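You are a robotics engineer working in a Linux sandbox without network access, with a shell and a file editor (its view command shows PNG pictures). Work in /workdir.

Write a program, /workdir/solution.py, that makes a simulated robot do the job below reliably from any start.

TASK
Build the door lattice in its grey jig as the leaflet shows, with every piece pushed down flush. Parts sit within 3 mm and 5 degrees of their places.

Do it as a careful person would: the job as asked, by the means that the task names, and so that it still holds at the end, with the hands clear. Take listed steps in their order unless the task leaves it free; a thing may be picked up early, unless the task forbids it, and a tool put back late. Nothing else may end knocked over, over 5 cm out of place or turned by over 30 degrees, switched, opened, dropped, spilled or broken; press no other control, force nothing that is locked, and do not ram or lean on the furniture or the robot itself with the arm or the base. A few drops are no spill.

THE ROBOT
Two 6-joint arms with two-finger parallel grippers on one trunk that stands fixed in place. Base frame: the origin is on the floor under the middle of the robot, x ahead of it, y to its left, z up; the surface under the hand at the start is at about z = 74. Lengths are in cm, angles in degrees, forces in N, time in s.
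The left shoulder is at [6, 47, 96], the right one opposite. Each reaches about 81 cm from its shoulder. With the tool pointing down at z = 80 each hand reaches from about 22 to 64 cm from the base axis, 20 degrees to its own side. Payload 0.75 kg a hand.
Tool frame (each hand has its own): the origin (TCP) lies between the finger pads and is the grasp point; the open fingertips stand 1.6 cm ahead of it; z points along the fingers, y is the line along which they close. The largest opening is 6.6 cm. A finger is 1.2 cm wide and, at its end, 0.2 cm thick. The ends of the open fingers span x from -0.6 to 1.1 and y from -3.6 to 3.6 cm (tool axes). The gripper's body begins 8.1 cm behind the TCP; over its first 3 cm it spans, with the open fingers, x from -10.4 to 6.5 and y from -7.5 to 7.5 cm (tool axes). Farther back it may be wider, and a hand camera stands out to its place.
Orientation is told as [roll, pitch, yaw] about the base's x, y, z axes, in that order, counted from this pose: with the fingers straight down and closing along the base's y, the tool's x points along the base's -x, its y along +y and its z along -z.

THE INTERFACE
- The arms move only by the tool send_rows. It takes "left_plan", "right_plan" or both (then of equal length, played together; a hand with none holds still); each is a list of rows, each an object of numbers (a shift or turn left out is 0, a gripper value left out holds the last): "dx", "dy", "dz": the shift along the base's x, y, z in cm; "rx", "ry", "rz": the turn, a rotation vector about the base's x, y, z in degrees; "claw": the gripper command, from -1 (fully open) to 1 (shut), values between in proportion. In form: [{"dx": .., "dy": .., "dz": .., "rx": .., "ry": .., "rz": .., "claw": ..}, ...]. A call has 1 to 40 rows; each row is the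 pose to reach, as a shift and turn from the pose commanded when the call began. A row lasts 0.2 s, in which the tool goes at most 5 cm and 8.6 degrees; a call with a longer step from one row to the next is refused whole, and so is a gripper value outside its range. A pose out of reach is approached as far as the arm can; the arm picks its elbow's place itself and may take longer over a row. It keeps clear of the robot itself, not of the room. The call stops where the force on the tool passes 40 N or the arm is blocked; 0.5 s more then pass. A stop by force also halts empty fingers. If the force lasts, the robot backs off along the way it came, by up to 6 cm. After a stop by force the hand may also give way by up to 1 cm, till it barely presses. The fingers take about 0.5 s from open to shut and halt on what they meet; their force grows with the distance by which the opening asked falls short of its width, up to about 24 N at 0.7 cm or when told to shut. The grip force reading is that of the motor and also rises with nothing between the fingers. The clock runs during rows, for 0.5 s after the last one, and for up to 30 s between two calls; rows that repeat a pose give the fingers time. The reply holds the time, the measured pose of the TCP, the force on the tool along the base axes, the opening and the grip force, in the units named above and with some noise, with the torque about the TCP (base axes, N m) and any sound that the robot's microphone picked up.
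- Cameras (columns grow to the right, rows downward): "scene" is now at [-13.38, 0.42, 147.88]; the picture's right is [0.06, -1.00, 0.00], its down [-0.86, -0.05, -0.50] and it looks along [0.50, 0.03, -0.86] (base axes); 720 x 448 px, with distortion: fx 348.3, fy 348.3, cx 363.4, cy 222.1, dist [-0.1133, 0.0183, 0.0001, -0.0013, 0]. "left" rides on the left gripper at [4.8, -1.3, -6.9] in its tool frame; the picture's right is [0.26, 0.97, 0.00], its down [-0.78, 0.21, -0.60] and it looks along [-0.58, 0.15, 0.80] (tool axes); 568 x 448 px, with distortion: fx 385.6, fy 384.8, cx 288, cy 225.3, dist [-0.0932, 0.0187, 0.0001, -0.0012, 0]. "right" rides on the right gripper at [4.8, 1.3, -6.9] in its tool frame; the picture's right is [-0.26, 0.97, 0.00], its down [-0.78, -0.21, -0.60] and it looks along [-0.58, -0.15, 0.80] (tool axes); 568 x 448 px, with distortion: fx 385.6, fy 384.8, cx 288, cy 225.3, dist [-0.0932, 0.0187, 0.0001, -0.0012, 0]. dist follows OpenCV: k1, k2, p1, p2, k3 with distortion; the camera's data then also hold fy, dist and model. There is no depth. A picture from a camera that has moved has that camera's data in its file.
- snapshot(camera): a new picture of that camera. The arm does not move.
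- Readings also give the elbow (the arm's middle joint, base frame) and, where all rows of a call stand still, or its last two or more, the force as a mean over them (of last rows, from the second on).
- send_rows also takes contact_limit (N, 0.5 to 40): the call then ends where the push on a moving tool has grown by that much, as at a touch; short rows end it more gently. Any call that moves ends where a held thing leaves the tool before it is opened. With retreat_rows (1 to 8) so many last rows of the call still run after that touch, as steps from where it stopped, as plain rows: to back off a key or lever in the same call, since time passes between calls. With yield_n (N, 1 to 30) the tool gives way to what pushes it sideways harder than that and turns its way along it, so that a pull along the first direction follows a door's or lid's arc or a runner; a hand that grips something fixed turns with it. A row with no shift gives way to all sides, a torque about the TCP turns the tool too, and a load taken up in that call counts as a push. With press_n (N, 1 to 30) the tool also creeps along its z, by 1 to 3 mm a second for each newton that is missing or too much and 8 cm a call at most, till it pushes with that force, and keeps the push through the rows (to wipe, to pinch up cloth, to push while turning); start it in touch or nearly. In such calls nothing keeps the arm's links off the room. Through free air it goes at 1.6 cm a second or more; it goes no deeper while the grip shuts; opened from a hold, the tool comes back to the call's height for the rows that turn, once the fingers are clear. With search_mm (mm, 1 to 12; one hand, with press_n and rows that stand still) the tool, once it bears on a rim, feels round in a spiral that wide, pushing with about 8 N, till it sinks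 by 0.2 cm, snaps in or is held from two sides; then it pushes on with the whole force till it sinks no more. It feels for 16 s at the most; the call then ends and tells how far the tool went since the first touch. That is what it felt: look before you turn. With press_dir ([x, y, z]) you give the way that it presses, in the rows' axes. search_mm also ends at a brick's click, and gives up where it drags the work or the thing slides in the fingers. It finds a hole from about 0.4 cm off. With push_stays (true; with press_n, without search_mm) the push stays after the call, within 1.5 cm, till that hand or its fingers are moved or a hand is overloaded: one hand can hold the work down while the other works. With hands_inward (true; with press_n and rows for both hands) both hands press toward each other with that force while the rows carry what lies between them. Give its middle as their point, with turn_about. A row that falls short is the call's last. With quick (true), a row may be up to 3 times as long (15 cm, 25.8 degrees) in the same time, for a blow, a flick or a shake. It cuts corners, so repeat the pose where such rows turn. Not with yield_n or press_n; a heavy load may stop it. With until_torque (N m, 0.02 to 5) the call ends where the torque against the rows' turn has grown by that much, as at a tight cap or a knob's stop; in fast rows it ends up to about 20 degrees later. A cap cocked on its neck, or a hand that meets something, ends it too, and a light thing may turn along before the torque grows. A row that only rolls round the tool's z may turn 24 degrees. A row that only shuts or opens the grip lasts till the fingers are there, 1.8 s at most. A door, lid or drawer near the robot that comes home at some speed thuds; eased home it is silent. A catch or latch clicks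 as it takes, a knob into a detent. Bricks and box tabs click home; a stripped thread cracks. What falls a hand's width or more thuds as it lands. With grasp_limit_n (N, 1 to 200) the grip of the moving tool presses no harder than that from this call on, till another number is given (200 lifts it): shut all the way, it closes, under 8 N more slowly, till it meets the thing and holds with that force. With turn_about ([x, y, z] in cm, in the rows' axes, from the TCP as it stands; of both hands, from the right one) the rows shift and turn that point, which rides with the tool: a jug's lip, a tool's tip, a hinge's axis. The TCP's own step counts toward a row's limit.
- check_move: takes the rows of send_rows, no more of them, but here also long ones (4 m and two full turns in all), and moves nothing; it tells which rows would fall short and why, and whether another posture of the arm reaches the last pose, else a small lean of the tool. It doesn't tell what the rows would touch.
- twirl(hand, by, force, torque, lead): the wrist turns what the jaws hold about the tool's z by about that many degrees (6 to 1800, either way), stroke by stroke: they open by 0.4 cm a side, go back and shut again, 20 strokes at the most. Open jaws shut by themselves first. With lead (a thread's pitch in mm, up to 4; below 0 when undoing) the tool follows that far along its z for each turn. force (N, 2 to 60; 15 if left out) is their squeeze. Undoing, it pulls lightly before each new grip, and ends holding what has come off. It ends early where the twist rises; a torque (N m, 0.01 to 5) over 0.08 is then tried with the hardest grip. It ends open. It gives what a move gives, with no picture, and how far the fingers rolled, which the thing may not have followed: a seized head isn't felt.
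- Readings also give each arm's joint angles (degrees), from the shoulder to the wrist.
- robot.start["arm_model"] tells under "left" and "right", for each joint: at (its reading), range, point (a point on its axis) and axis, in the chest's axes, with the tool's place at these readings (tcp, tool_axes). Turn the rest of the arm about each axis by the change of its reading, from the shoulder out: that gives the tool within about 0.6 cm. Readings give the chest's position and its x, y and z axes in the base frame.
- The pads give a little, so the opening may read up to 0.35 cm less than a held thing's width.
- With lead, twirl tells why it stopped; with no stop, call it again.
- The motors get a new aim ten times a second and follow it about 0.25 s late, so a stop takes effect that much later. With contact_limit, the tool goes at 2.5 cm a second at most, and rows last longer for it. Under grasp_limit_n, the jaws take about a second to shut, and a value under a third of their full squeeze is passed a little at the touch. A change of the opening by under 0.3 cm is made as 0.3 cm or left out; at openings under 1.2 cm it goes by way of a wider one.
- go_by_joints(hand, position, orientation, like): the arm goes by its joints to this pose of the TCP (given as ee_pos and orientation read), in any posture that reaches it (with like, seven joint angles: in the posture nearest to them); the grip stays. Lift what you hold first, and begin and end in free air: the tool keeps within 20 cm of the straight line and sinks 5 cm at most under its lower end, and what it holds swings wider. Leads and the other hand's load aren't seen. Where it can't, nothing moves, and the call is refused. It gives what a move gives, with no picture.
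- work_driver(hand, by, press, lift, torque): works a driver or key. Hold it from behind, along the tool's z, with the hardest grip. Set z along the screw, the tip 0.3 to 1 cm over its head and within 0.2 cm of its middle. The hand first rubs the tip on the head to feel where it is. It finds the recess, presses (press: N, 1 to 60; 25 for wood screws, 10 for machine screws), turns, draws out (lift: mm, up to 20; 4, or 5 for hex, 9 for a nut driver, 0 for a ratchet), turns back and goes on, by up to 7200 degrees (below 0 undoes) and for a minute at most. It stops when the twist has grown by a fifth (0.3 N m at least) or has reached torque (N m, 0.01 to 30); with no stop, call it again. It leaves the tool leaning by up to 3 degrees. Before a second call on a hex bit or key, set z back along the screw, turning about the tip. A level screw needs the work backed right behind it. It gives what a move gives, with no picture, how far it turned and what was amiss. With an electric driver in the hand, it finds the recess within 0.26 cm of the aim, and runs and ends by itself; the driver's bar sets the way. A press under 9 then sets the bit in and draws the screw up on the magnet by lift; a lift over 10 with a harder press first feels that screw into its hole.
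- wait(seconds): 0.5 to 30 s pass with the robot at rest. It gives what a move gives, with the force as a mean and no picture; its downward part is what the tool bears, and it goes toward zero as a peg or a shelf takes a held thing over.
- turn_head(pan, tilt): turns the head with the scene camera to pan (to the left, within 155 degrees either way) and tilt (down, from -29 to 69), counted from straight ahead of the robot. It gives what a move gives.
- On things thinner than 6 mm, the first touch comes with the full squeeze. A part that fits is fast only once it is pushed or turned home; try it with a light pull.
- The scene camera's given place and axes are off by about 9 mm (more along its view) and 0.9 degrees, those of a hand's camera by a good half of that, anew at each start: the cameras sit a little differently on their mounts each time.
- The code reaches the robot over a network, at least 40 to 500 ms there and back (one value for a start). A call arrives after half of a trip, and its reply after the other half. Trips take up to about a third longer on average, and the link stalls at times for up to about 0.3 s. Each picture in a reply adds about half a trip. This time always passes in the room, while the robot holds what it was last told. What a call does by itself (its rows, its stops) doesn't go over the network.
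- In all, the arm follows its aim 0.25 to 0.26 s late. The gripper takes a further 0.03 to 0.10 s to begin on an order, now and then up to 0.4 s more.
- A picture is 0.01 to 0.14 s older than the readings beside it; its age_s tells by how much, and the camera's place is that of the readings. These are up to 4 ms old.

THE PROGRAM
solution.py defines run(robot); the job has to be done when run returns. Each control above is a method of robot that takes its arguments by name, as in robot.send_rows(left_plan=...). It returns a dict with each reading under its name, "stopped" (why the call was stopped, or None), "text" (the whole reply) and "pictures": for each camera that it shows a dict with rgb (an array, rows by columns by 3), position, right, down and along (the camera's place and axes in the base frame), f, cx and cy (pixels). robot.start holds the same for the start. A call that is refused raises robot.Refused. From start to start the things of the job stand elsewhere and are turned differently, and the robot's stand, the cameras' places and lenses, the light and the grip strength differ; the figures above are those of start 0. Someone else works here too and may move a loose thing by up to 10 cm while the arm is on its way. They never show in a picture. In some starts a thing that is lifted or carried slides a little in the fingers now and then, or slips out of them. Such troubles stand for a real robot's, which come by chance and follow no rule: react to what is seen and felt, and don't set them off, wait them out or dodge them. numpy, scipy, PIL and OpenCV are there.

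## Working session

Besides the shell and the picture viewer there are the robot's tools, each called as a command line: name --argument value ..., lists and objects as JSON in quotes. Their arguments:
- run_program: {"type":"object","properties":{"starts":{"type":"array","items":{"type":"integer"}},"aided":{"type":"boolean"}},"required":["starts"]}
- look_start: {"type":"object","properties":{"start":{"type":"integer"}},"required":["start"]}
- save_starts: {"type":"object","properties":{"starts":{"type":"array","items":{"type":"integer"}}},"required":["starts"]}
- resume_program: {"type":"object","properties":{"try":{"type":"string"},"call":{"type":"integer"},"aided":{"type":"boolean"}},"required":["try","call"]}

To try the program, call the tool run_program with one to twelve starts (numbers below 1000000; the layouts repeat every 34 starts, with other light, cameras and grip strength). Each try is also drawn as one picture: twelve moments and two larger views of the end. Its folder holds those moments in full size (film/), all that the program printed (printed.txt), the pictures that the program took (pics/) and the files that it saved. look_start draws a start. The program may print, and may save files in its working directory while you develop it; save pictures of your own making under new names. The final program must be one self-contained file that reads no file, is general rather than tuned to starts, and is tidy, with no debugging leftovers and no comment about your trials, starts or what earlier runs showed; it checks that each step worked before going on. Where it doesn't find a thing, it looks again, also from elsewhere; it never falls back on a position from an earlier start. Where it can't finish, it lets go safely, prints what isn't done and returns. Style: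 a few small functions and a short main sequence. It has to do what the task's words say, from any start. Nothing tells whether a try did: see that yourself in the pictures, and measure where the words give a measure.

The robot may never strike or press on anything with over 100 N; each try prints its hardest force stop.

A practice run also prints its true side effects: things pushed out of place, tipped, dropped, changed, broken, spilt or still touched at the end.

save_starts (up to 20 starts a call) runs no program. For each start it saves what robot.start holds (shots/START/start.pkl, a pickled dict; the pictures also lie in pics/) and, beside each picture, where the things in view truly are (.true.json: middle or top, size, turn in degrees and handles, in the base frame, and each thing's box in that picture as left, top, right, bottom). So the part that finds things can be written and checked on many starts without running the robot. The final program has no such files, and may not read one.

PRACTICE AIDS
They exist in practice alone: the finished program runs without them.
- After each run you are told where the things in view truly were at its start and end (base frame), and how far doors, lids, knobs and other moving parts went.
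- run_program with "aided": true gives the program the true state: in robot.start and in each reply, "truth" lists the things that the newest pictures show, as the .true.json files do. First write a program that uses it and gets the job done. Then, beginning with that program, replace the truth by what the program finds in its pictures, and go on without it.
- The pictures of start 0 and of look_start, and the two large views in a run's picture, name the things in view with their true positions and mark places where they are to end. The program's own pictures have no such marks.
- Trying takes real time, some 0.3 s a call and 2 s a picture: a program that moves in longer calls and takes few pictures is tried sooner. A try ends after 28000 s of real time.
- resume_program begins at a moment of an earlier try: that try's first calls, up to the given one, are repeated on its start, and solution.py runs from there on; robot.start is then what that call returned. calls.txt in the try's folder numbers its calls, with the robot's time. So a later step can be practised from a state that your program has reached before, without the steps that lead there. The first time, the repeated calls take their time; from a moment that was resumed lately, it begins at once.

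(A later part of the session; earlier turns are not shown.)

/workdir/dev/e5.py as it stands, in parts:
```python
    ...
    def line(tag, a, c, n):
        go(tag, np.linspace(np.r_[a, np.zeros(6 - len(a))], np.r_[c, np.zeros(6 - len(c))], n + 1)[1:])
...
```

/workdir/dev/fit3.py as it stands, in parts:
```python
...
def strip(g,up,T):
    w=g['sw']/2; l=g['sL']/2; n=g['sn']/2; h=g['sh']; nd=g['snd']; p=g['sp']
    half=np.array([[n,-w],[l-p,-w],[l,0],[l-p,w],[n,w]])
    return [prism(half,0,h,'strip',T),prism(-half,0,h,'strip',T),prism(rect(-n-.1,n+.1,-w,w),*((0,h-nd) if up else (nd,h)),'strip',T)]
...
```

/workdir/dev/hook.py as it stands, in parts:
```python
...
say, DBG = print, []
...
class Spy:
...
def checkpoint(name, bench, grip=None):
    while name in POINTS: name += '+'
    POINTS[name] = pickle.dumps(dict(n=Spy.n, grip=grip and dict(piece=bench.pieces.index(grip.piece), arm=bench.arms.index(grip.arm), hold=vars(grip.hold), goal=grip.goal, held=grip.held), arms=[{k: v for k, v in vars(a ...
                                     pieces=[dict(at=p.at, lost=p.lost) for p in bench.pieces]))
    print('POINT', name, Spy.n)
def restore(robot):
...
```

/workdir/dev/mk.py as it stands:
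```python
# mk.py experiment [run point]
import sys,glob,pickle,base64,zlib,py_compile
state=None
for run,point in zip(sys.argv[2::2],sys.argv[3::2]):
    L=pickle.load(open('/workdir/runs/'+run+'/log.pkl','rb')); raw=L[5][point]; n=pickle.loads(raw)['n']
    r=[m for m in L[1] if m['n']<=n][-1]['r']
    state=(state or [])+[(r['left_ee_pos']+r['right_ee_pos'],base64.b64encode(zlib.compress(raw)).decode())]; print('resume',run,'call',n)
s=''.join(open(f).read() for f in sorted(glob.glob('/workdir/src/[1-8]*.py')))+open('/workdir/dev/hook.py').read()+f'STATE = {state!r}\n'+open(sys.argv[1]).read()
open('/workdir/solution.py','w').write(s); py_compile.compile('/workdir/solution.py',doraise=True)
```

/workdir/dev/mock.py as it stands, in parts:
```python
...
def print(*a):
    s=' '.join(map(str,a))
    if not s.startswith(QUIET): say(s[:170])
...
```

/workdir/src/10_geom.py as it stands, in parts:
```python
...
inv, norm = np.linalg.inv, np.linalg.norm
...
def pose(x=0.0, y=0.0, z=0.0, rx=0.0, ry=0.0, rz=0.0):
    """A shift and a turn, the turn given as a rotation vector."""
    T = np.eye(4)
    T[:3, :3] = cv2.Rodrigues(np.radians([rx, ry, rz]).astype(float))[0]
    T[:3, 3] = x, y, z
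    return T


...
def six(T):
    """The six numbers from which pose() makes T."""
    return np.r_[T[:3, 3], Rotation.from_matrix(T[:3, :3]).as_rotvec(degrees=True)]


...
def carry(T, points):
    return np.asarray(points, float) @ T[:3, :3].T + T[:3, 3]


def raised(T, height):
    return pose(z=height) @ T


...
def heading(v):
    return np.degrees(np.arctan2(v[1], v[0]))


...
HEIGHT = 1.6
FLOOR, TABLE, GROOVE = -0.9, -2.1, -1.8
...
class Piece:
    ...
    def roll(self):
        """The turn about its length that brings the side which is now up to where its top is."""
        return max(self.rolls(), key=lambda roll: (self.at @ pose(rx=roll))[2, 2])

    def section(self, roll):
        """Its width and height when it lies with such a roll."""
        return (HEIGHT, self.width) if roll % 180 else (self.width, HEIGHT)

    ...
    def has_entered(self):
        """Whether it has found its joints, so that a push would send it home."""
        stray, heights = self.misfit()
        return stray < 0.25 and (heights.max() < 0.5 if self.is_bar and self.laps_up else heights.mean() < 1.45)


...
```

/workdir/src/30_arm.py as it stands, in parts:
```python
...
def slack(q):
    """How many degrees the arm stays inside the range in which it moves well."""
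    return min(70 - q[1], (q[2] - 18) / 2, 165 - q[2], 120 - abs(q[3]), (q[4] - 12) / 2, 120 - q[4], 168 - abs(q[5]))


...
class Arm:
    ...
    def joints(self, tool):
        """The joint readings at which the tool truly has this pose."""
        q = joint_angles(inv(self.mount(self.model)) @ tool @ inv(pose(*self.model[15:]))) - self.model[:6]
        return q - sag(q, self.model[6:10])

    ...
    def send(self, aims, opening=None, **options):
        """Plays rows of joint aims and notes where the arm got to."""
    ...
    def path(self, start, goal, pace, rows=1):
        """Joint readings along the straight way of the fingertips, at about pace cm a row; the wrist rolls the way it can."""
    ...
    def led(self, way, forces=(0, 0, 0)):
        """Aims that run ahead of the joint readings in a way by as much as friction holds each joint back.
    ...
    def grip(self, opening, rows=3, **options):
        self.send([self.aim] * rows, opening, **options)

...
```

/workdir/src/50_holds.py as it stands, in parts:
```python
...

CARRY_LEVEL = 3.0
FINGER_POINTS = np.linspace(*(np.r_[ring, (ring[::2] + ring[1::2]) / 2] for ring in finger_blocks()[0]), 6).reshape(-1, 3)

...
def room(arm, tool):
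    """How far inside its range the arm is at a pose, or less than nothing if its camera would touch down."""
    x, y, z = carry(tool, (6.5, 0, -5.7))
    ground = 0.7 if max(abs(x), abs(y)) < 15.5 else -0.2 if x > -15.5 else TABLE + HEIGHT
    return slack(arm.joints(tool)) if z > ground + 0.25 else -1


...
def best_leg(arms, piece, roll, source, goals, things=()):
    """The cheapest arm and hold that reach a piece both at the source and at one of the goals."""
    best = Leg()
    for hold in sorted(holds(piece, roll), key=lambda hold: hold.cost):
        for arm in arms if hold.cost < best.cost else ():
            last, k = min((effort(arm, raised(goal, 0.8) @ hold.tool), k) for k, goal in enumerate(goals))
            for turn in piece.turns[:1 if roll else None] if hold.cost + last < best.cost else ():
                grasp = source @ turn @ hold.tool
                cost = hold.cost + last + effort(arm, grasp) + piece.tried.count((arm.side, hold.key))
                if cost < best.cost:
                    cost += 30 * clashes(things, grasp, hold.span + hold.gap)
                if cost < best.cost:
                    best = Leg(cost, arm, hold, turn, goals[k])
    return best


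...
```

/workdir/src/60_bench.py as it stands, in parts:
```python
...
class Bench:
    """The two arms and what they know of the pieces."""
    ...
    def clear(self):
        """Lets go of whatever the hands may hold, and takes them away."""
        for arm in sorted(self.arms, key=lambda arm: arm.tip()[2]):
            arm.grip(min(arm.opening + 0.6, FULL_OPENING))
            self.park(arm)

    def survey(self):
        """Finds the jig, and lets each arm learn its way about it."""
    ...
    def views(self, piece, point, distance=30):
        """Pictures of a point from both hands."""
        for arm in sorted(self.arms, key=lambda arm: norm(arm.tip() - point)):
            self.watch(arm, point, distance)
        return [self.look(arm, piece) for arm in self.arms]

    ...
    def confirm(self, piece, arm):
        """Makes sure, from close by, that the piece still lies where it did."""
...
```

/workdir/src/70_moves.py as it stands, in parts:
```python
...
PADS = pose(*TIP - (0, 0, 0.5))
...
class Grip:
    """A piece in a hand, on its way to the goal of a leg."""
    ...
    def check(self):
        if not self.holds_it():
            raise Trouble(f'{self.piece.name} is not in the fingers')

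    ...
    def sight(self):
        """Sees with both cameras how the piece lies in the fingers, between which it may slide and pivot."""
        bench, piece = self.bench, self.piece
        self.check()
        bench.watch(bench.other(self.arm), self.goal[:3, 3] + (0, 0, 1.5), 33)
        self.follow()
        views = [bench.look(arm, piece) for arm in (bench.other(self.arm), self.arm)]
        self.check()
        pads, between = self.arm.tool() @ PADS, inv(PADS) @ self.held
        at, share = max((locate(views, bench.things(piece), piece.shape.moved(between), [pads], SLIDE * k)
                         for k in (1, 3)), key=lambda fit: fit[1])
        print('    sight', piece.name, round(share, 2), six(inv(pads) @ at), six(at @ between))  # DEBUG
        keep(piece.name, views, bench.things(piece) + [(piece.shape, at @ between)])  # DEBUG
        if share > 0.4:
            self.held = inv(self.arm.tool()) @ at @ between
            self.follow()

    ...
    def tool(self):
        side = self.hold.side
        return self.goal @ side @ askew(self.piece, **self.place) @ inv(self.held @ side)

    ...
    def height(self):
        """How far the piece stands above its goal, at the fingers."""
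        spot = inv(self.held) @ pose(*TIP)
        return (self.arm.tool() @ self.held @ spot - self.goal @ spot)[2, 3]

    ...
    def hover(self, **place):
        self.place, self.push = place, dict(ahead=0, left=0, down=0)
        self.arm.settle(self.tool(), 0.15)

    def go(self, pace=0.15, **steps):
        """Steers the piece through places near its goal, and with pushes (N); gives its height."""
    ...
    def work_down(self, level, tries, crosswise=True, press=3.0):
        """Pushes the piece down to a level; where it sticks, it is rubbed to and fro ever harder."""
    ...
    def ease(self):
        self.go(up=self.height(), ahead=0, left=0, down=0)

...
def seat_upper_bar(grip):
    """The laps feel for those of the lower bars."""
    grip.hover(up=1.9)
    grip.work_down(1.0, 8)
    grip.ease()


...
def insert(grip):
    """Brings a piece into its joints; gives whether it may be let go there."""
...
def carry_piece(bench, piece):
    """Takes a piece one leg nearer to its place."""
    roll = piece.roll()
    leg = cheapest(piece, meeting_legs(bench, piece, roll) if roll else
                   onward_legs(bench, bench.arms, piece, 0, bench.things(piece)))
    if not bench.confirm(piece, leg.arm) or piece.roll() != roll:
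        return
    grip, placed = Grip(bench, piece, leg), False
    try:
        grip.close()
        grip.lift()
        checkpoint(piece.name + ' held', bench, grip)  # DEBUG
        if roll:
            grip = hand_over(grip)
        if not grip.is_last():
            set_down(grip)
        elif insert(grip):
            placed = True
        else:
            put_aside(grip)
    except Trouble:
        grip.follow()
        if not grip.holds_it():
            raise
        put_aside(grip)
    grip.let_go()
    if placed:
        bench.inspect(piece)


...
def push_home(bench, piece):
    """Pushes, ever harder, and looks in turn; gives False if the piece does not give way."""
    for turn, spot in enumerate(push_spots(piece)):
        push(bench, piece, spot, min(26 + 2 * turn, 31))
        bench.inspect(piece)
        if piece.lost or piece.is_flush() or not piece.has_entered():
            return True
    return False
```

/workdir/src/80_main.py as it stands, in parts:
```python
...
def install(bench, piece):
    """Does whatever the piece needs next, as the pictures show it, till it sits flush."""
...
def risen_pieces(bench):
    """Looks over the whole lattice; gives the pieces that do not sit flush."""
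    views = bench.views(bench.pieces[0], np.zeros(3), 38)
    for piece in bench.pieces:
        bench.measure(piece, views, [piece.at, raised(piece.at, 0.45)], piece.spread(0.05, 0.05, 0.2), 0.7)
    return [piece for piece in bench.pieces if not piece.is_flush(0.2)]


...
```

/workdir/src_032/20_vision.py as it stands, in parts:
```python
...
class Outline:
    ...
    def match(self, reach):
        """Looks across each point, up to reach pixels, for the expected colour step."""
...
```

```bash
cd /workdir; python3 - <<'EOF'
def sub(f,a,b):
    s=open(f).read(); assert a in s,(f,a); open(f,'w').write(s.replace(a,b,1))
m='src/70_moves.py'
sub(m,"pads, between = self.arm.tool() @ PADS, inv(PADS) @ self.held","pads, between = views[1].at @ inv(self.arm.camera) @ PADS, inv(PADS) @ self.held")
sub(m,'''    """The laps feel for those of the lower bars."""
    grip.hover(up=1.9)
    grip.work_down(1.0, 8)
    grip.ease()
''','''    """The laps feel for those of the lower bars; slow sweeps to the side bring these into line."""
    grip.hover(up=1.9)
    grip.work_down(1.0, 4)
    for aside in (0.3, -0.3, 0.45, -0.45, 0.6, -0.6):
        if grip.height() < 1.1:
            break
        grip.go(up=grip.height() - 0.2, down=2.5, aside=aside, pace=0.05)
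    grip.go(aside=0, pace=0.05)
    grip.work_down(1.0, 3)
    grip.ease()
''')
sub(m,"min(26 + 2 * turn, 31)","min(26 + 2 * turn, 32)")
sub(m,'''    if not bench.confirm(piece, leg.arm) or piece.roll() != roll:
        return
''','''    if not bench.confirm(piece, leg.arm) or piece.roll() != roll:
        return
    piece.untwist()
''')
sub(m,'''    roll = piece.roll()
    leg =''','''    roll = piece.roll()
    piece.untwist()
    leg =''')
g='src/10_geom.py'
sub(g,'''    def section(self, roll):''','''    def untwist(self):
        """Leaves out of its pose the slight roll that closing fingers take out."""
        if not self.is_ring:
            self.at = self.at @ pose(rx=-heading((self.at @ pose(rx=self.roll()))[2, 2:0:-1]))

    def section(self, roll):''')
sub(g,'''        return stray < 0.25 and (heights.max() < 0.5 if self.is_bar and self.laps_up else heights.mean() < 1.45)
''','''        if not self.is_bar:
            return stray < 0.25 and heights.mean() < 1.45
        if self.laps_up:
            return stray < 0.25 and heights.max() < 0.5
        return abs(self.at[2, 1]) < 0.15 and heights.mean() < (1.45 if stray < 0.13 else 1.12) and stray < 0.25
''')
h='src/50_holds.py'
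sub(h,'''    """How far inside its range the arm is at a pose, or less than nothing if its camera would touch down."""
    x, y, z = carry(tool, (6.5, 0, -5.7))
    ground = 0.7 if max(abs(x), abs(y)) < 15.5 else -0.2 if x > -15.5 else TABLE + HEIGHT
    return slack(arm.joints(tool)) if z > ground + 0.25 else -1
''','''    """How far inside its range the arm is at a pose; less than nothing if its hand is too near the bench or the robot."""
    corners = carry(tool, HAND_CORNERS)
    for (x, y, z), (ahead, _, _) in zip(corners, carry(arm.jig, corners)):
        ground = 0.7 if max(abs(x), abs(y)) < 15.5 else -0.2 if x > -15.5 else TABLE + HEIGHT
        if z < ground + 0.25 or z < 8 and ahead < DECK_EDGE - 0.6 * max(z, 0):
            return -1
    return slack(arm.joints(tool))
''')
sub(h,"CARRY_LEVEL = 3.0\n","CARRY_LEVEL, DECK_EDGE = 3.0, 22.8\nHAND_CORNERS = [(6.5, 0, -5.7), (0, 7.7, -8), (0, -7.7, -8), (-10.4, 0, -10.3)]\n")
sub(h,"+ piece.tried.count((arm.side, hold.key))","+ 0.3 * piece.tried.count((arm.side, hold.key))")
EOF
cat > dev/e14.py <<'EOF'
def main(robot):
    rng = np.random.default_rng(int(abs(robot.start['left_ee_pos'][0]) * 1000))
    drops = [f'strip {i}' for i in rng.choice(8, 3, replace=False) + 1] + [f'bar {rng.choice([2, 3, 6, 7, 7, 6, 1, 8])}', f'ring {rng.integers(1, 5)}']
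    say('drops', drops)
    plain = Grip.bring
    def bring(self):
        if self.piece.name in drops:
            drops.remove(self.piece.name); a = self.arm
            k = rng.uniform(0.1, 1); goal = raised(self.goal, CARRY_LEVEL - self.goal[2, 3]) @ inv(self.held)
            way = a.path(a.tool(), goal, 2); a.send(a.led(way[:int(k * len(way)) + 1]), None)
            print('DROP', self.piece.name, six(a.tool() @ self.held)); a.grip(self.hold.span + .6); a.grip(0); self.check()
        return plain(self)
    Grip.bring = bring
    b = restore(robot)
    if b is None:
        b = Bench(robot); b.survey(); checkpoint('cal', b)
    bad = []
    for piece in b.pieces:
        try:
            install(b, piece)
            checkpoint(piece.name + ' done', b)
        except Trouble as t:
            print('GAVE UP', t); bad.append(str(t)); b.clear()
            if piece.is_bar or len(bad) > 3: break
    if not bad:
        r = risen_pieces(b); say('RISEN', [p.name for p in r])
    b.clear()
    say('BAD', bad, 'calls', Spy.n, 'legs', [len(p.tried) for p in b.pieces], 'stops', sum('STOP' in l or 'SAYS' in l for l in DBG))
EOF
python3 dev/mk.py dev/e14.py; timeout 570 python3 dev/mock.py "{'skip':3,3:(-20,-5,30,90),6:(-18,-15,100,180)}" 2>&1 | grep -v "seek\|CLOSE\|measure\|sight\|POINT" | cut -c1-100 | head -50
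```

```text
bar 4 left (0, 0, 0, 0, 20) [-10.2   0.   -0.1] 2.1
bar 5 left (0, 0, 0, 180, 20) [ 0.  10.2 -0.1] 2.1
   push bar 5 left [0.  0.  0.8] [ -5.24 -19.54 -29.69] 26
bar 6 left (0, 6.7, 0.0, 180, 20) [ 0.   3.3 -0.1] 3.9
MOCK (-20, -5, 30, 90) bar 6
   STOP 85 left the tool
bar 6: the left arm was stopped
bar 6 right (-90, 1.5, 0.0, 0, 0) [-19.   0.   3.] 2.0
bar 6 left (0, 6.7, 0.0, 180, 44) [ 0.   3.3 -0.1] 7.2
   push bar 6 left [0.  0.  0.8] [-13.74 -33.16 -43.56] 26
bar 7 left (0, 0, 0, 180, 10) [-19.    0.   -1.3] 6.3
MOCK (-18, -15, 100, 180) bar 7
   STOP 196 left the tool
bar 7: the left arm was stopped
bar 7 right (180, 1.5, 0.0, 0, 0) [-19.   0.   3.] 1.7
bar 7 left (90, -5.2, 0.0, 0, 0) [-19.    0.   -1.8] 2.0
bar 7 right (90, 1.5, 0.0, 0, 0) [-19.   0.   3.] 1.8
bar 7 left (0, 5.2, 0.0, 180, 0) [-19.    0.   -1.3] 7.2
bar 7 right (0, 5.2, 0.0, 180, 10) [ 0.  -3.3 -0.1] 2.3
   push bar 7 right [0.  0.  0.8] [  5.24 -19.54  29.69] 26
bar 8 left (0, 0, 0, 180, 10) [-19.    0.   -1.3] 5.3
bar 8 right (0, 0, 0, 180, 10) [  0.  -10.2  -0.1] 1.3
   push bar 8 right [0.  0.  0.8] [ 1.31 -9.94 14.96] 26
strip 1 right (0, 2.7, 0.0, 180, 44) [ 6.6  6.6 -0.1] 8.9
   push strip 1 left [-0.8  0.   0.8] [-11.51 -42.97 -28.5 ] 26
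strip 2 right (0, 2.2, -0.4, -90, 30) [ 6.6 -6.6 -0.1] 12.9
strip 2: strip 2 is not in the fingers
strip 2 right (0, 2.2, -0.4, -90, 25) [ 6.6 -6.6 -0.1] 13.0
strip 2: strip 2 is not in the fingers
strip 2 right (0, 2.2, 0.4, 90, 30) [ 6.6 -6.6 -0.1] 13.2
   push strip 2 right [-0.8  0.   0.8] [  7.85 -29.31  29.31] 26
strip 3 right (0, 1.0, 0.0, 180, 0) [-20.    0.   -1.3] 5.4
strip 3 left (0, 1.0, 0.0, 180, 10) [-6.6  6.6 -0.1] 1.3
   push strip 3 left [0.8 0.  0.8] [ -2.62  -9.77 -29.92] 26
strip 4 right (0, 1.0, 0.0, 180, 0) [-6.6 -6.6 -0.1] 1.0
   push strip 4 right [-0.8  0.   0.8] [0. 0. 0.] 26
strip 5 right (0, 0.0, 0.0, 0, 10) [-20.    0.   -1.3] 8.1
strip 5 left (0, 2.7, 0.0, 180, 30) [ 6.6  6.6 -0.1] 3.9
   push strip 5 left [0.  0.  0.8] [-11.51 -42.97 -28.5 ] 26
strip 6 right (0, 1.4, 0.0, 180, 25) [ 6.6 -6.6 -0.1] 2.7
   push strip 6 right [0.  0.  0.8] [  7.85 -29.31  29.31] 26
strip 7 right (0, 0.0, 0.0, 0, 25) [-6.6  6.6 -0.1] 2.1
   push strip 7 left [0.  0.  0.8] [ -2.62  -9.77 -29.92] 26
strip 8 right (0, 0.0, 0.0, 0, 0) [-6.6 -6.6 -0.1] 1.3
   push strip 8 right [0.  0.  0.8] [0. 0. 0.] 26
ring 1 right (0, 0, 0, 90, 41) [ 6.6  0.  -0.1] 4.5
ring 1 right (0, 0, 0, -90, 41) [ 6.6  0.  -0.1] 4.3
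ring 1 right (0, 0, 0, -90, 44) [ 6.6  0.  -0.1] 4.4
ring 1 right (0, 0, 0, 90, 44) [ 6.6  0.  -0.1] 4.4
ring 1 right (0, 0.0, 0.7, -90, 38) [ 6.6  0.  -0.1] 4.5
```

run_program --starts '[8,9,10,11,12,13,14,15]'

```text
start 8: the program ran to its end; ended at 3627 s after 1678 calls; force stops 1, the hardest at 40 N; side effects: none; picture: runs/037_start8/film.png
truly, at the start (base frame, cm): 
truly, at the end (base frame, cm): frame bar middle [66.5, -3.0, 76.0], turned -90.0 degrees; lattice strip middle [59.6, -3.0, 76.0], turned 90.0 degrees; lattice strip middle [53.0, -3.0, 76.0], turned -90.0 degrees; frame bar middle [46.1, -3.0, 76.0], turned -90.0 degrees; frame bar middle [56.3, 7.2, 76.1], turned 0.0 degrees; lattice strip middle [56.3, 0.3, 76.0], turned 0.0 degrees; lattice strip middle [56.3, -6.3, 76.0], turned -180.0 degrees; frame bar middle [56.3, -13.2, 76.0], turned -180.0 degrees; diagonal brace middle [62.9, 3.6, 76.0], turned 45.0 degrees; diagonal brace middle [62.9, 3.6, 76.0], turned 135.0 degrees; diagonal brace middle [62.9, -9.6, 76.0], turned -45.0 degrees; diagonal brace middle [62.9, -9.6, 76.0], turned 45.0 degrees; diagonal brace middle [49.7, 3.6, 76.0], turned 135.0 degrees; diagonal brace middle [49.7, 3.6, 76.1], turned 45.0 degrees; diagonal brace middle [50.4, -17.7, 74.2], turned 5.0 degrees; diagonal brace middle [49.7, -9.6, 76.0], turned 135.0 degrees
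drops ['strip 8', 'strip 4', 'strip 2', 'bar 2', 'ring 4']
BAD ['strip 4 does not go in'] calls 1678 legs [2, 4, 2, 1, 1, 1, 2, 2, 1, 2, 2, 9, 2, 1, 2, 3, 1, 1, 1, 2] stops 2

start 9: the program ran to its end; ended at 2722 s after 1479 calls; force stops 0; side effects: none; picture: runs/037_start9/film.png
truly, at the start (base frame, cm): 
truly, at the end (base frame, cm): frame bar middle [66.5, -2.9, 76.0], turned -90.0 degrees; lattice strip middle [59.6, -2.9, 76.0], turned -90.0 degrees; lattice strip middle [53.0, -3.0, 76.0], turned -90.0 degrees; frame bar middle [46.1, -2.9, 76.0], turned -90.0 degrees; frame bar middle [56.3, 7.3, 76.0], turned 0.0 degrees; lattice strip middle [56.3, 0.3, 76.0], turned 0.0 degrees; lattice strip middle [56.3, -6.2, 76.1], turned -180.0 degrees; frame bar middle [56.3, -13.2, 76.1], turned 0.0 degrees; diagonal brace middle [62.9, 3.7, 76.0], turned 45.0 degrees; diagonal brace middle [62.9, 3.7, 76.0], turned 135.0 degrees; diagonal brace middle [62.9, -9.5, 76.0], turned -45.0 degrees; diagonal brace middle [62.9, -9.5, 76.0], turned 45.0 degrees; diagonal brace middle [49.7, 3.6, 76.0], turned 134.0 degrees; diagonal brace middle [49.7, 3.6, 76.0], turned 46.0 degrees; diagonal brace middle [49.7, -9.5, 76.0], turned 45.0 degrees; diagonal brace middle [49.7, -9.6, 76.1], turned 135.0 degrees
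drops ['strip 8', 'strip 3', 'strip 1', 'bar 8', 'ring 2']
RISEN []
BAD [] calls 1479 legs [2, 2, 2, 1, 1, 1, 2, 3, 2, 1, 3, 1, 2, 1, 1, 4, 1, 2, 1, 1] stops 0

start 10: the program ran to its end; ended at 1815 s after 897 calls; force stops 1, the hardest at 40 N; side effects: none; picture: runs/037_start10/film.png
truly, at the start (base frame, cm): 
truly, at the end (base frame, cm): 
drops ['strip 4', 'strip 3', 'strip 7', 'bar 7', 'ring 3']
BAD ['bar 7 does not go in'] calls 897 legs [2, 2, 2, 1, 2, 1, 9, 0, 0, 0, 0, 0, 0, 0, 0, 0, 0, 0, 0, 0] stops 1

start 11: the program ran to its end; ended at 4003 s after 2141 calls; force stops 0; side effects: none; picture: runs/037_start11/film.png
truly, at the start (base frame, cm): 
truly, at the end (base frame, cm): frame bar middle [66.5, -3.0, 76.0], turned -90.0 degrees; lattice strip middle [59.6, -3.0, 76.0], turned -90.0 degrees; lattice strip middle [53.0, -3.0, 76.0], turned -90.0 degrees; frame bar middle [46.1, -3.0, 76.0], turned -90.0 degrees; frame bar middle [56.3, 7.2, 76.1], turned 0.0 degrees; lattice strip middle [56.3, 0.3, 76.1], turned 0.0 degrees; lattice strip middle [56.3, -6.3, 76.1], turned 180.0 degrees; frame bar middle [56.3, -13.2, 76.0], turned 180.0 degrees; diagonal brace middle [62.9, 3.6, 76.1], turned 45.0 degrees; diagonal brace middle [36.7, -2.7, 74.8], turned 141.0 degrees; diagonal brace middle [62.9, -9.6, 76.1], turned -45.0 degrees; diagonal brace middle [62.9, -9.6, 76.1], turned 45.0 degrees; diagonal brace middle [49.7, 3.6, 76.0], turned 135.0 degrees; diagonal brace middle [36.5, -2.6, 75.6], turned 45.0 degrees; diagonal brace middle [49.7, -9.6, 76.0], turned 45.0 degrees; diagonal brace middle [49.7, -9.6, 76.0], turned -45.0 degrees
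drops ['strip 1', 'strip 7', 'strip 5', 'bar 7', 'ring 2']
BAD ['strip 5 does not go in', 'strip 7 does not go in'] calls 2141 legs [2, 2, 2, 1, 1, 1, 3, 2, 2, 1, 2, 1, 10, 1, 10, 2, 1, 2, 1, 1] stops 0

start 12: the program ran to its end; ended at 2330 s after 1324 calls; force stops 1, the hardest at 40 N; side effects: none; picture: runs/037_start12/film.png
truly, at the start (base frame, cm): 
truly, at the end (base frame, cm): frame bar middle [66.5, -3.0, 76.0], turned -90.0 degrees; lattice strip middle [59.6, -3.0, 76.0], turned -90.0 degrees; lattice strip middle [53.0, -3.0, 76.0], turned -90.0 degrees; frame bar middle [46.1, -3.0, 76.0], turned -90.0 degrees; frame bar middle [56.3, 7.2, 76.1], turned 0.0 degrees; lattice strip middle [56.3, 0.3, 76.0], turned 0.0 degrees; lattice strip middle [56.3, -6.3, 76.0], turned 180.0 degrees; frame bar middle [56.3, -13.2, 76.0], turned 180.0 degrees; diagonal brace middle [62.9, 3.6, 76.0], turned 46.0 degrees; diagonal brace middle [62.9, 3.6, 76.0], turned 135.0 degrees; diagonal brace middle [62.8, -9.6, 76.0], turned -45.0 degrees; diagonal brace middle [62.9, -9.6, 76.0], turned 46.0 degrees; diagonal brace middle [49.7, 3.6, 76.0], turned 135.0 degrees; diagonal brace middle [49.7, 3.6, 76.0], turned 45.0 degrees; diagonal brace middle [49.7, -9.6, 76.0], turned 45.0 degrees; diagonal brace middle [49.7, -9.6, 76.0], turned -45.0 degrees
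drops ['strip 3', 'strip 4', 'strip 8', 'bar 1', 'ring 1']
RISEN []
BAD [] calls 1324 legs [2, 2, 2, 1, 1, 1, 2, 2, 1, 1, 2, 4, 2, 1, 1, 1, 2, 1, 1, 1] stops 1

start 13: the program ran to its end; ended at 4673 s after 2338 calls; force stops 1, the hardest at 40 N; side effects: none; picture: runs/037_start13/film.png
truly, at the start (base frame, cm): 
truly, at the end (base frame, cm): frame bar middle [66.5, -3.0, 76.1], turned -90.0 degrees; lattice strip middle [59.6, -3.0, 76.3], turned -90.0 degrees; lattice strip middle [53.0, -3.0, 76.0], turned -90.0 degrees; frame bar middle [46.1, -3.0, 76.4], turned -90.0 degrees; frame bar middle [56.3, 7.2, 76.1], turned 0.0 degrees; lattice strip middle [56.3, 0.3, 76.3], turned 0.0 degrees; lattice strip middle [56.3, -6.3, 76.5], turned -180.0 degrees; frame bar middle [56.3, -13.2, 76.7], turned -180.0 degrees; diagonal brace middle [62.7, 3.1, 76.5], turned 50.0 degrees; diagonal brace middle [56.2, -17.3, 74.2], turned -1.0 degrees; diagonal brace middle [62.9, -9.6, 76.6], turned -45.0 degrees; diagonal brace middle [62.9, -9.6, 76.6], turned 46.0 degrees; diagonal brace middle [49.8, 3.6, 76.2], turned 135.0 degrees; diagonal brace middle [49.7, 3.6, 76.2], turned 45.0 degrees; diagonal brace middle [35.9, -2.7, 74.2], turned 136.0 degrees; diagonal brace middle [49.7, -9.6, 77.3], turned -45.0 degrees
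drops ['strip 1', 'strip 5', 'strip 7', 'bar 3', 'ring 4']
BAD ['strip 1 does not go in', 'strip 5 does not go in', 'strip 8 does not go in'] calls 2338 legs [2, 2, 3, 1, 1, 1, 2, 2, 1, 3, 2, 1, 3, 1, 4, 9, 1, 1, 1, 2] stops 1

start 14: the program ran to its end; ended at 5583 s after 2724 calls; force stops 3, the hardest at 40 N; side effects: none; picture: runs/037_start14/film.png
truly, at the start (base frame, cm): 
truly, at the end (base frame, cm): frame bar middle [66.5, -3.0, 76.1], turned -90.0 degrees; lattice strip middle [59.6, -2.9, 76.0], turned -90.0 degrees; lattice strip middle [53.0, -2.9, 76.0], turned -90.0 degrees; frame bar middle [46.1, -2.9, 76.0], turned -90.0 degrees; frame bar middle [56.3, 7.2, 76.0], turned 0.0 degrees; lattice strip middle [56.3, 0.3, 76.0], turned 0.0 degrees; lattice strip middle [56.3, -6.3, 76.1], turned 180.0 degrees; frame bar middle [56.4, -13.0, 77.3], turned 179.0 degrees; diagonal brace middle [62.9, 3.6, 76.0], turned 45.0 degrees; diagonal brace middle [62.9, 3.6, 76.0], turned 135.0 degrees; diagonal brace middle [55.0, -17.7, 74.2], turned 2.0 degrees; diagonal brace middle [62.9, -9.5, 76.5], turned 44.0 degrees; diagonal brace middle [49.7, 3.6, 76.1], turned 135.0 degrees; diagonal brace middle [54.0, -11.1, 76.6], turned 62.0 degrees; diagonal brace middle [49.0, -9.7, 76.4], turned 38.0 degrees; diagonal brace middle [38.6, -2.8, 74.2], turned -143.0 degrees
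drops ['strip 5', 'strip 2', 'strip 7', 'bar 3', 'ring 4']
BAD ['strip 2 does not go in', 'strip 7 does not go in', 'strip 8 does not go in', 'ring 3 does not go in'] calls 2724 legs [3, 2, 5, 1, 1, 1, 2, 2, 1, 9, 2, 2, 8, 1, 9, 10, 2, 3, 9, 0] stops 12

start 15: the program ran to its end; ended at 3113 s after 1747 calls; force stops 2, the hardest at 40 N; side effects: none; picture: runs/037_start15/film.png
truly, at the start (base frame, cm): 
truly, at the end (base frame, cm): frame bar middle [66.5, -3.0, 76.0], turned -90.0 degrees; lattice strip middle [59.6, -3.0, 76.0], turned -90.0 degrees; lattice strip middle [53.0, -3.0, 76.0], turned -90.0 degrees; frame bar middle [46.1, -3.0, 76.0], turned -90.0 degrees; frame bar middle [56.3, 7.2, 76.0], turned 0.0 degrees; lattice strip middle [56.3, 0.3, 76.0], turned 0.0 degrees; lattice strip middle [56.3, -6.3, 76.0], turned 180.0 degrees; frame bar middle [56.3, -13.2, 76.0], turned -180.0 degrees; diagonal brace middle [62.9, 3.5, 76.0], turned 45.0 degrees; diagonal brace middle [62.9, 3.6, 76.0], turned 135.0 degrees; diagonal brace middle [55.1, -17.0, 74.2], turned 0.0 degrees; diagonal brace middle [62.4, -9.9, 76.4], turned 43.0 degrees; diagonal brace middle [49.7, 3.6, 76.0], turned 135.0 degrees; diagonal brace middle [49.7, 3.6, 76.0], turned 45.0 degrees; diagonal brace middle [49.7, -9.6, 76.0], turned 45.0 degrees; diagonal brace middle [49.7, -9.6, 76.0], turned -45.0 degrees
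drops ['strip 3', 'strip 2', 'strip 6', 'bar 1', 'ring 4']
BAD ['strip 2 does not go in', 'strip 6 does not go in'] calls 1747 legs [4, 2, 2, 1, 1, 1, 2, 2, 4, 9, 2, 1, 2, 1, 1, 1, 1, 1, 1, 2] stops 2
```

```bash
cd /workdir; cat > dev/k3.py <<'EOF'
# k3.py run piece [max lines] : the story of one piece
import sys,re
sys.path.insert(0,'/workdir/dev')
import numpy as np
from scipy.spatial.transform import Rotation as R
L=open(f'/workdir/runs/{sys.argv[1]}/dbg.txt').read().split('\n'); name=sys.argv[2]; N=int(sys.argv[3]) if len(sys.argv)>3 else 30
def P(s):
    v=np.array(s.split(),float); M=R.from_rotvec(v[3:],degrees=True).as_matrix()
    return f'({v[0]:.1f},{v[1]:.1f},{v[2]:.2f} y{np.degrees(np.arctan2(M[1,0],M[0,0])):.0f} p{np.degrees(np.arcsin(M[2,0])):.0f} r{np.degrees(np.arctan2(M[2,1],M[2,2])):.0f})'
on=False; out=[]; 
for i,l in enumerate(L):
    if re.match(name+' (left|right)',l) or (not on and (l.startswith('    measure '+name) or l.startswith('    seek '+name))): on=True
    if on and (l.startswith('POINT '+name+' done') or l.startswith('GAVE UP')): break
    if not on: continue
    b=re.findall(r'\[([^\]]*)\]',l)
    if re.match(name+' (left|right)',l): out.append(l[len(name)+1:].split('[')[0]+'->'+','.join(b[0].split()[:2])+' c'+l.split()[-1]+':')
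    elif not out: out.append('')
    if l.startswith('    measure') or l.startswith('    sight'): out[-1]+=f' {l.split()[0][0].upper()}{L[i+1].split()[1]} {l.split()[3]}{P(b[1])}'
    elif l.startswith('    seek'): out[-1]+=' k'+l.split()[5]
    elif l.startswith('DROP'): out[-1]+=' DROP'+P(b[0])
    elif l.startswith('      gripped'): out[-1]+=' g'+l.split()[1]
    elif l.startswith('   push'): out[-1]+=' P'
    elif 'STOP' in l or 'SAYS' in l: out[-1]+=' !!'+l.strip()[:110]
    elif l.startswith(name+':'): out[-1]+=' T:'+l.split(': ')[1][-22:]
print('==',*sys.argv[1:3]); print('\n'.join(o[:520] for o in out[:N]))
EOF
python3 dev/k3.py 037_start8 'strip 4' 5; python3 dev/k3.py 037_start10 'bar 7' 5; python3 dev/k3.py 037_start11 'strip 5' 6; python3 dev/k3.py 037_start15 'strip 2' 5
```

```text
== 037_start8 strip 4
right (0, 1.0, 0.0, 180, 0) ->-6.6,-6.6 c1.0: M71 0.95(-7.7,-28.4,-1.00 y-0 p-0 r-0) g0.42 DROP(-7.0,-12.6,3.08 y-147 p0 r-0) T: is not in the fingers M72 0.25(-6.9,-13.0,-1.32 y-148 p-8 r-0) k0.57 M73 0.92(-6.0,-14.9,-1.83 y5 p0 r90)
right (-90, -1.4, 0.0, 180, 0) ->-19.,0. c32.1: M74 1.0(-6.0,-14.9,-1.87 y5 p0 r90) g0.0 T: is not in the fingers M75 0.48(-6.0,-15.3,-1.09 y3 p2 r-2) k0.58 M76 0.94(-6.0,-14.8,-1.83 y5 p0 r90)
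right (-90, 1.4, 0.0, 180, 0) ->-19.,0. c32.2: M77 1.0(-5.9,-14.8,-1.86 y5 p0 r90) g0.0 T: is not in the fingers M78 0.33(-6.3,-13.1,-0.73 y2 p-2 r-3) k0.52 M79 0.9(-6.0,-14.8,-1.84 y5 p0 r90)
right (-90, -2.0, 0.0, 180, 0) ->-19.,0. c32.3: M80 1.0(-5.9,-14.8,-1.87 y5 p0 r90) g0.0 T: is not in the fingers M81 0.48(-6.0,-15.3,-1.09 y3 p2 r-3) k0.57 M82 0.94(-6.0,-14.8,-1.83 y5 p0 r90)
right (-90, 1.4, 0.0, 0, 0) ->-19.,0. c32.3: M83 0.99(-5.9,-14.8,-1.86 y5 p0 r90) g0.0 T: is not in the fingers M84 0.46(-6.0,-15.3,-1.08 y3 p2 r-3) k0.55 M85 0.93(-6.0,-14.8,-1.83 y5 p0 r90)
== 037_start10 bar 7
left (0, 0, 0, 0, 10) ->-19.,0. c6.3: M38 0.95(-0.5,38.4,-1.00 y-0 p-0 r0) g0.51 DROP(-7.4,24.3,3.04 y-33 p-2 r0) T: is not in the fingers M39 0.31(-7.6,23.9,-1.60 y-34 p-0 r5) k0.91 M40 0.99(-7.9,23.4,-1.10 y-34 p-0 r90)
left (-90, 1.5, 0.0, 0, 0) ->-19.,0. c0.8: M41 1.0(-7.8,23.3,-1.23 y-34 p0 r90) g1.5 S42 0.96(-19.4,0.2,2.90 y-0 p-0 r45)
right (0, 8.0, 0.0, 180, 0) ->0.,-3.3 c2.9: g0.51 S43 0.46(-5.9,1.4,1.65 y-175 p7 r-0) M44 0.63(-0.5,-3.1,1.59 y1 p3 r0) M45 0.66(-1.4,-3.2,1.54 y1 p3 r0)
right (0, 1.5, 0.0, 180, 20) ->0.,-3.3 c2.3: M46 0.64(-1.5,-3.1,1.53 y1 p3 r0) g0.51 S47 0.36(-1.3,-2.8,2.24 y-179 p2 r1) M48 0.6(-0.2,-3.1,1.27 y1 p-5 r0) M49 0.69(-1.4,-3.1,1.36 y1 p-5 r1)
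right (0, 5.2, 0.0, 180, 10) ->0.,-3.3 c2.4: M50 0.6(-1.4,-3.1,1.35 y1 p-5 r0) g0.51 S51 0.45(-1.2,-2.9,2.24 y-179 p3 r2) !!STOP 674 stopped in row 18 (right hand): the force on the tool passed its limit at 40 N (the readings are from S52 0.63(-19.1,-0.8,2.98 y-90 p2 r0)
== 037_start11 strip 5
right (0, 0.0, 0.0, 0, 10) ->-20.,0. c8.5: M73 0.85(4.3,-17.6,-1.00 y0 p-0 r0) g0.43 DROP(-15.4,-3.1,3.06 y73 p-1 r0) T: is not in the fingers M74 0.33(-15.0,-2.9,-1.93 y71 p-8 r-5) k0.96 M75 0.99(-15.0,-2.9,-1.90 y80 p0 r90)
right (-90, -1.4, 0.0, 180, 0) ->-19.,0. c32.1: M76 0.99(-15.0,-2.9,-1.88 y80 p0 r90) g0.0 T: is not in the fingers M77 0.47(-14.5,-2.9,-2.40 y80 p-0 r-1) k0.96 M78 0.99(-15.1,-2.9,-1.90 y80 p0 r90)
right (-90, 1.4, 0.0, 180, 0) ->-19.,0. c32.2: M79 1.0(-15.1,-2.9,-1.89 y80 p0 r90) g0.0 T: is not in the fingers M80 0.28(-13.1,-3.4,-0.78 y86 p-4 r4) k0.96 M81 0.99(-15.1,-2.9,-1.90 y80 p-0 r90)
right (-90, -2.0, 0.0, 180, 0) ->-19.,0. c32.3: M82 0.99(-15.1,-2.9,-1.89 y80 p0 r90) g0.0 T: is not in the fingers M83 0.46(-14.6,-2.8,-2.34 y81 p2 r-3) k0.96 M84 0.99(-15.2,-2.8,-1.89 y80 p0 r90)
right (-90, 1.4, 0.0, 0, 0) ->-19.,0. c32.3: M85 1.0(-15.2,-2.9,-1.88 y80 p0 r90) g0.0 T: is not in the fingers M86 0.48(-14.7,-2.9,-2.45 y79 p-1 r0) k0.96 M87 0.98(-15.2,-2.8,-1.91 y80 p0 r90)
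right (-90, -1.4, 0.0, 180, 0) ->-19.,0. c32.4: M88 1.0(-15.2,-2.8,-1.90 y80 p0 r90) g0.0 T: is not in the fingers M89 0.45(-14.7,-2.9,-2.36 y79 p-1 r-0) k0.96 M90 1.0(-15.2,-2.8,-1.90 y80 p0 r90)
== 037_start15 strip 2
right (0, 2.2, -0.4, -90, 30) ->6.6,-6.6 c13.0: M66 0.94(-7.7,-21.2,-1.00 y-0 p-0 r-0) g3.78 DROP(-1.1,-14.4,3.04 y160 p0 r4) T: is not in the fingers M67 0.31(-1.6,-15.3,-1.07 y-176 p-3 r1) k0.63 M68 0.89(-1.3,-14.8,-1.82 y9 p0 r90)
right (-90, -1.4, 0.0, 180, 0) ->-19.,0. c32.2: M69 0.76(-1.3,-14.8,-1.84 y9 p0 r90) !!STOP 823 stopped in row 1 (right hand): the force on the tool passed its limit at 40 N (the readings are from  T: right arm was stopped M70 0.35(-1.3,-15.2,-0.99 y5 p4 r-5) k0.64 M71 0.88(-1.3,-14.8,-1.82 y9 p0 r91)
right (-90, -2.0, 0.0, 180, 0) ->-19.,0. c32.4: M72 0.79(-1.3,-14.8,-1.83 y9 p0 r90) g0.0 T: is not in the fingers M73 0.37(-1.3,-15.2,-1.01 y4 p3 r-3) k0.62 M74 0.9(-1.3,-14.8,-1.82 y8 p0 r91)
right (-90, -1.4, 0.0, 180, 0) ->-19.,0. c32.5: M75 0.76(-1.2,-14.8,-1.84 y8 p0 r90) g0.0 T: is not in the fingers M76 0.35(-1.3,-15.2,-1.03 y4 p3 r-1) k0.6 M77 0.88(-1.2,-14.7,-1.82 y8 p0 r90)
right (-90, 1.4, 0.0, 180, 0) ->-19.,0. c32.5: M78 0.74(-1.2,-14.7,-1.83 y8 p0 r90) g0.0 T: is not in the fingers M79 0.4(-2.5,-13.1,-0.70 y3 p-3 r-3) k0.58 M80 0.89(-1.2,-14.7,-1.82 y8 p0 r90)
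```

```bash
cd /workdir; python3 dev/k3.py 037_start11 'strip 7' 4; python3 dev/k3.py 037_start13 'strip 1' 3; python3 dev/k3.py 037_start13 'strip 5' 3;  python3 dev/k3.py 037_start13 'strip 7' 4; python3 dev/k3.py 037_start14 'strip 2' 3; python3 dev/k3.py 037_start14 'strip 5' 8; python3 dev/k3.py 037_start14 'strip 7' 3; grep -h "STOP\|SAYS" runs/037_start14/dbg.txt | cut -c1-140 | head -12
```

```text
== 037_start11 strip 7
right (0, 0.0, 0.0, 0, 25) ->-6.6,6.6 c2.1: M105 0.94(4.3,-24.8,-1.00 y-0 p-0 r-0) g0.43 DROP(0.4,-13.7,2.91 y16 p-1 r-0) T: is not in the fingers M106 0.32(0.8,-13.6,-0.17 y10 p-12 r-3) k0.87 M107 0.78(1.8,-16.4,-1.19 y34 p-7 r-98)
right (90, -1.4, 0.0, 0, 10) ->-19.,0. c2.0: M108 0.78(1.9,-16.3,-1.21 y34 p-7 r-90) g1.48 S109 0.52(-19.2,-0.2,3.00 y-0 p-0 r-45)
left (0, 2.7, 0.0, 0, 0) ->-20.,0. c7.5: g0.4 S110 0.77(-20.2,-0.1,3.04 y45 p1 r0)
right (0, 1.4, 0.0, 180, 20) ->-6.6,6.6 c2.2: M111 0.31(-20.0,0.3,-1.29 y41 p0 r-0) M112 0.96(-19.6,0.1,0.01 y46 p-20 r-2)
== 037_start13 strip 1
right (0, 2.7, 0.0, 180, 44) ->6.6,6.6 c8.9: M46 0.9(-7.7,-17.6,-1.00 y-0 p0 r0) g0.4 DROP(6.4,6.6,2.70 y-135 p1 r-0) T: is not in the fingers M47 0.02(5.7,6.6,-1.79 y-138 p1 r0) k0.97 M48 0.84(7.4,5.5,1.02 y62 p0 r90) T:o hand reaches strip 1 M49 0.31(7.9,5.3,0.48 y63 p1 r1) k0.97 M50 0.86(7.4,5.5,1.02 y62 p0 r90) T:o hand reaches strip 1 M51 0.36(7.9,5.2,0.47 y62 p0 r-1) k0.97 M52 0.85(7.4,5.5,1.02 y62 p0 r90) T:o hand reaches strip 1 M53 0.31(7.9,5.2,0.47 y62 p0 r-0) k0.97 M54 0.85(7.4,5.5,1.02 y62 p0 r90) T:o h
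== 037_start13 strip 5
right (0, 0.0, 0.0, 0, 10) ->-20.,0. c8.1: M88 0.64(4.3,-17.6,-1.00 y0 p-0 r-0) g0.43 DROP(-0.0,-14.0,3.33 y8 p-0 r0) T: is not in the fingers M89 0.38(-0.9,-13.7,0.06 y0 p0 r-1) k0.9 M90 0.98(-0.1,-15.4,-1.84 y1 p0 r89)
right (-90, -1.4, 0.0, 180, 0) ->-19.,0. c32.2: M91 0.98(-0.1,-15.4,-1.85 y1 p0 r90) g0.0 T: is not in the fingers M92 0.5(-0.2,-15.4,-1.19 y1 p1 r-0) k0.74 M93 0.84(0.0,-15.0,-1.84 y1 p0 r90)
right (-90, -2.0, 0.0, 180, 0) ->-19.,0. c32.4: M94 0.85(-0.0,-15.0,-1.83 y1 p0 r90) g0.0 T: is not in the fingers M95 0.39(-1.4,-15.4,-1.26 y-0 p0 r0) k0.52 k0.97 M96 0.85(7.4,5.5,1.00 y63 p0 r-90) T:o hand reaches strip 5 M97 0.43(6.9,5.8,0.47 y63 p-0 r-2) k0.97 M98 0.85(7.4,5.5,1.01 y63 p0 r-91) T:o hand reaches strip 5 M99 0.44(6.9,5.8,0.43 y63 p0 r2) k0.97 M100 0.86(7.4,5.5,1.02 y63 p0 r-90) T:o hand reaches strip 5 M101 0.44(6.9,5.8,0.46 y63 p0 r0) k0.97 M102 0.87(7.4,5.5,1.01 y63 p0 r-91) T:o hand reaches st
== 037_start13 strip 7
right (0, 0.0, 0.0, 180, 25) ->-6.6,6.6 c2.1: M112 0.94(4.3,-24.8,-1.00 y-0 p0 r-0) g0.43 DROP(1.1,-15.3,3.03 y-167 p1 r0) T: is not in the fingers M113 0.25(-0.1,-15.6,-0.83 y-162 p13 r-1) k0.94 M114 0.89(1.1,-17.3,-1.14 y41 p-0 r90)
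right (-90, -1.4, 0.0, 0, 0) ->-19.,0. c2.3: M115 0.94(1.1,-17.4,-1.13 y41 p1 r90) g1.51 S116 0.88(-19.2,0.0,3.12 y-177 p2 r45)
left (0, 2.7, 0.0, 180, 0) ->-20.,0. c7.2: g0.4 S117 0.95(-20.0,-0.0,2.76 y135 p0 r0)
right (0, 0.0, 0.0, 0, 25) ->-6.6,6.6 c2.4: M118 0.98(-20.0,0.1,-1.30 y135 p0 r-0) g0.43 S119 0.63(-6.4,6.8,2.91 y45 p2 r-0) S120 0.51(-6.6,6.7,1.42 y45 p-1 r0) S121 0.34(-7.0,6.2,2.80 y44 p-1 r-0) S122 0.55(-6.5,6.6,1.31 y45 p0 r0) M123 0.98(-6.5,6.6,1.21 y-135 p0 r2) P M124 0.99(-6.6,6.6,-0.06 y-135 p-1 r3)
== 037_start14 strip 2
right (0, 2.2, -0.4, -90, 25) ->6.6,-6.6 c12.5: M55 0.95(-7.7,-21.2,-1.00 y-0 p0 r-0) g0.0 T: is not in the fingers M56 0.55(-7.6,-20.5,-1.34 y180 p0 r2) k0.67 M57 0.64(-7.5,-20.9,-0.97 y0 p-0 r-88)
right (90, 1.4, 0.0, 0, 0) ->-19.,0. c1.4: M58 0.61(-7.5,-20.9,-0.94 y0 p-0 r90)
right (-90, -1.4, 0.0, 180, 0) ->-19.,0. c2.3: M59 0.59(-7.5,-20.9,-0.96 y0 p-1 r90) g0.42 T: is not in the fingers M60 0.99(-7.6,-21.2,-1.00 y-0 p-0 r-1)
== 037_start14 strip 5
right (0, 0.0, 0.0, 0, 10) ->-20.,0. c8.0: M87 0.42(4.0,-17.6,-1.00 y-0 p-0 r-0) M88 0.54(4.4,-18.4,-1.37 y0 p0 r-1) k0.92 M89 0.59(4.0,-17.9,-0.96 y-0 p0 r-98) k0.68 k0.92 M90 0.58(4.2,-17.9,-0.95 y-0 p0 r-96) k0.81 k0.82 M91 0.64(4.0,-17.9,-0.95 y0 p0 r83)
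right (-90, -1.4, 0.0, 180, 0) ->-19.,0. c2.4: M92 0.42(3.9,-17.9,-0.73 y0 p-0 r90) M93 0.54(4.4,-18.4,-1.36 y0 p0 r1) k0.92 M94 0.57(4.0,-17.9,-0.95 y-0 p0 r82) k0.68 k0.92 M95 0.54(3.8,-17.9,-0.95 y-0 p0 r82) k0.79 k0.81 M96 0.65(4.2,-17.9,-0.96 y-0 p0 r-96)
right (90, -1.4, 0.0, 0, 0) ->-19.,0. c1.8: M97 0.39(3.9,-17.9,-0.74 y0 p-0 r90) M98 0.5(4.4,-18.4,-1.37 y0 p0 r-1) k0.91 M99 0.55(3.9,-17.9,-0.94 y-0 p0 r83) k0.68 k0.91 M100 0.6(3.9,-17.9,-0.95 y-0 p0 r82) k0.81 k0.81 M101 0.64(4.2,-17.9,-0.96 y-0 p0 r-97)
right (90, -2.0, 0.0, 0, 0) ->-19.,0. c1.9: M102 0.42(4.0,-17.9,-0.73 y-0 p0 r90) M103 0.54(4.4,-18.4,-1.36 y0 p0 r-0) k0.92 M104 0.6(3.9,-17.9,-0.94 y-0 p0 r83) k0.68 k0.92 M105 0.57(4.2,-17.9,-0.95 y-0 p-0 r-97) k0.8 k0.84 M106 0.61(4.0,-17.9,-0.97 y0 p0 r82)
right (-90, -1.4, 0.0, 0, 0) ->-19.,0. c2.5: M107 0.38(3.7,-17.9,-0.70 y0 p-0 r90) M108 0.54(4.4,-18.4,-1.36 y0 p0 r-1) k0.91 M109 0.55(3.9,-17.9,-0.95 y-0 p0 r82) k0.67 k0.92 M110 0.56(4.2,-17.9,-0.95 y-0 p0 r-95) k0.79 k0.83 M111 0.58(3.9,-17.9,-0.94 y-0 p0 r83) k0.41 k0.82 M112 0.61(4.4,-18.4,-1.36 y0 p0 r0)
right (0, 0.0, 0.0, 180, 10) ->-20.,0. c38.0: M113 0.51(4.3,-18.4,-1.36 y-0 p0 r0) g0.44 DROP(-14.0,-4.4,2.83 y-113 p2 r-0) T: is not in the fingers M114 0.33(-13.2,-4.7,-0.71 y-101 p10 r-7) k0.96 M115 0.98(-15.5,-4.8,-1.84 y-91 p-0 r89)
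right (-90, 1.4, 0.0, 180, 0) ->-19.,0. c31.5: M116 0.99(-15.5,-4.8,-1.85 y-91 p-0 r90) g1.48 S117 0.84(-19.0,0.1,3.18 y-179 p1 r45)
left (0, 2.7, 0.0, 180, 34) ->6.6,6.6 c8.1: g0.4 S118 0.79(6.4,7.0,1.80 y135 p1 r0) S119 0.9(6.6,6.6,1.18 y134 p-0 r0) M120 0.99(6.5,6.7,1.19 y135 p-0 r-2) P M121 0.98(6.6,6.6,0.91 y134 p2 r-0) P M122 0.93(6.6,6.6,0.08 y135 p-3 r-1) P M123 1.0(6.7,6.5,-0.12 y135 p0 r-1)
== 037_start14 strip 7
right (0, 0.0, 0.0, 0, 20) ->-6.6,6.6 c1.7: M129 0.94(4.3,-24.8,-1.00 y-0 p0 r0) g0.44 DROP(-1.1,-9.9,2.86 y21 p-1 r0) T: is not in the fingers M130 0.57(-1.1,-9.3,0.32 y21 p-1 r-1) k0.85 k0.91 M131 0.93(-1.2,-14.8,-1.87 y2 p0 r-91)
right (90, -1.4, 0.0, 0, 0) ->-19.,0. c31.5: M132 0.99(-1.2,-14.8,-1.89 y2 p0 r-90) g0.0 T: is not in the fingers M133 0.52(-1.3,-15.0,-1.53 y6 p-7 r-2) k0.88 M134 0.87(-1.2,-14.9,-1.86 y2 p0 r-90)
right (90, 1.4, 0.0, 0, 0) ->-19.,0. c31.6: M135 0.99(-1.2,-14.9,-1.87 y2 p0 r-90) g0.0 T: is not in the fingers M136 0.51(-1.3,-14.9,-1.55 y7 p-7 r-1) k0.88 M137 0.81(2.2,-14.6,-2.01 y8 p-9 r89)
   STOP 89 stopped in row 6 (right hand): the force on the tool passed its limit at 40 N (the readings are from after the stop); the command
   STOP 738 stopped in row 3 (right hand): the held thing left the tool; the commanded pose is now the measured one
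   STOP 908 stopped in row 1 (right hand): the force on the tool passed its limit at 40 N (the readings are from after the stop); the comman
   STOP 1958 stopped in row 21 (right hand): the arm was blocked; the commanded pose is now the measured one
   STOP 1993 stopped in row 20 (right hand): the arm was blocked; the commanded pose is now the measured one
   STOP 2031 stopped in row 20 (right hand): the arm was blocked; the commanded pose is now the measured one
   STOP 2078 stopped in row 25 (right hand): the force on the tool passed its limit at 40 N (the readings are from after the stop); the comm
   SAYS 2088 right hand out of reach, approached as far as the arm can: row 7 (row 7: the arm would meet the robot's body; short by 0.4 cm a
   SAYS 2088 the right wrist leant on something, up to 8 N
   SAYS 2089 the right wrist leant on something, up to 9 N
   SAYS 2090 the right wrist leant on something, up to 9 N
   SAYS 2195 heard: thud
```

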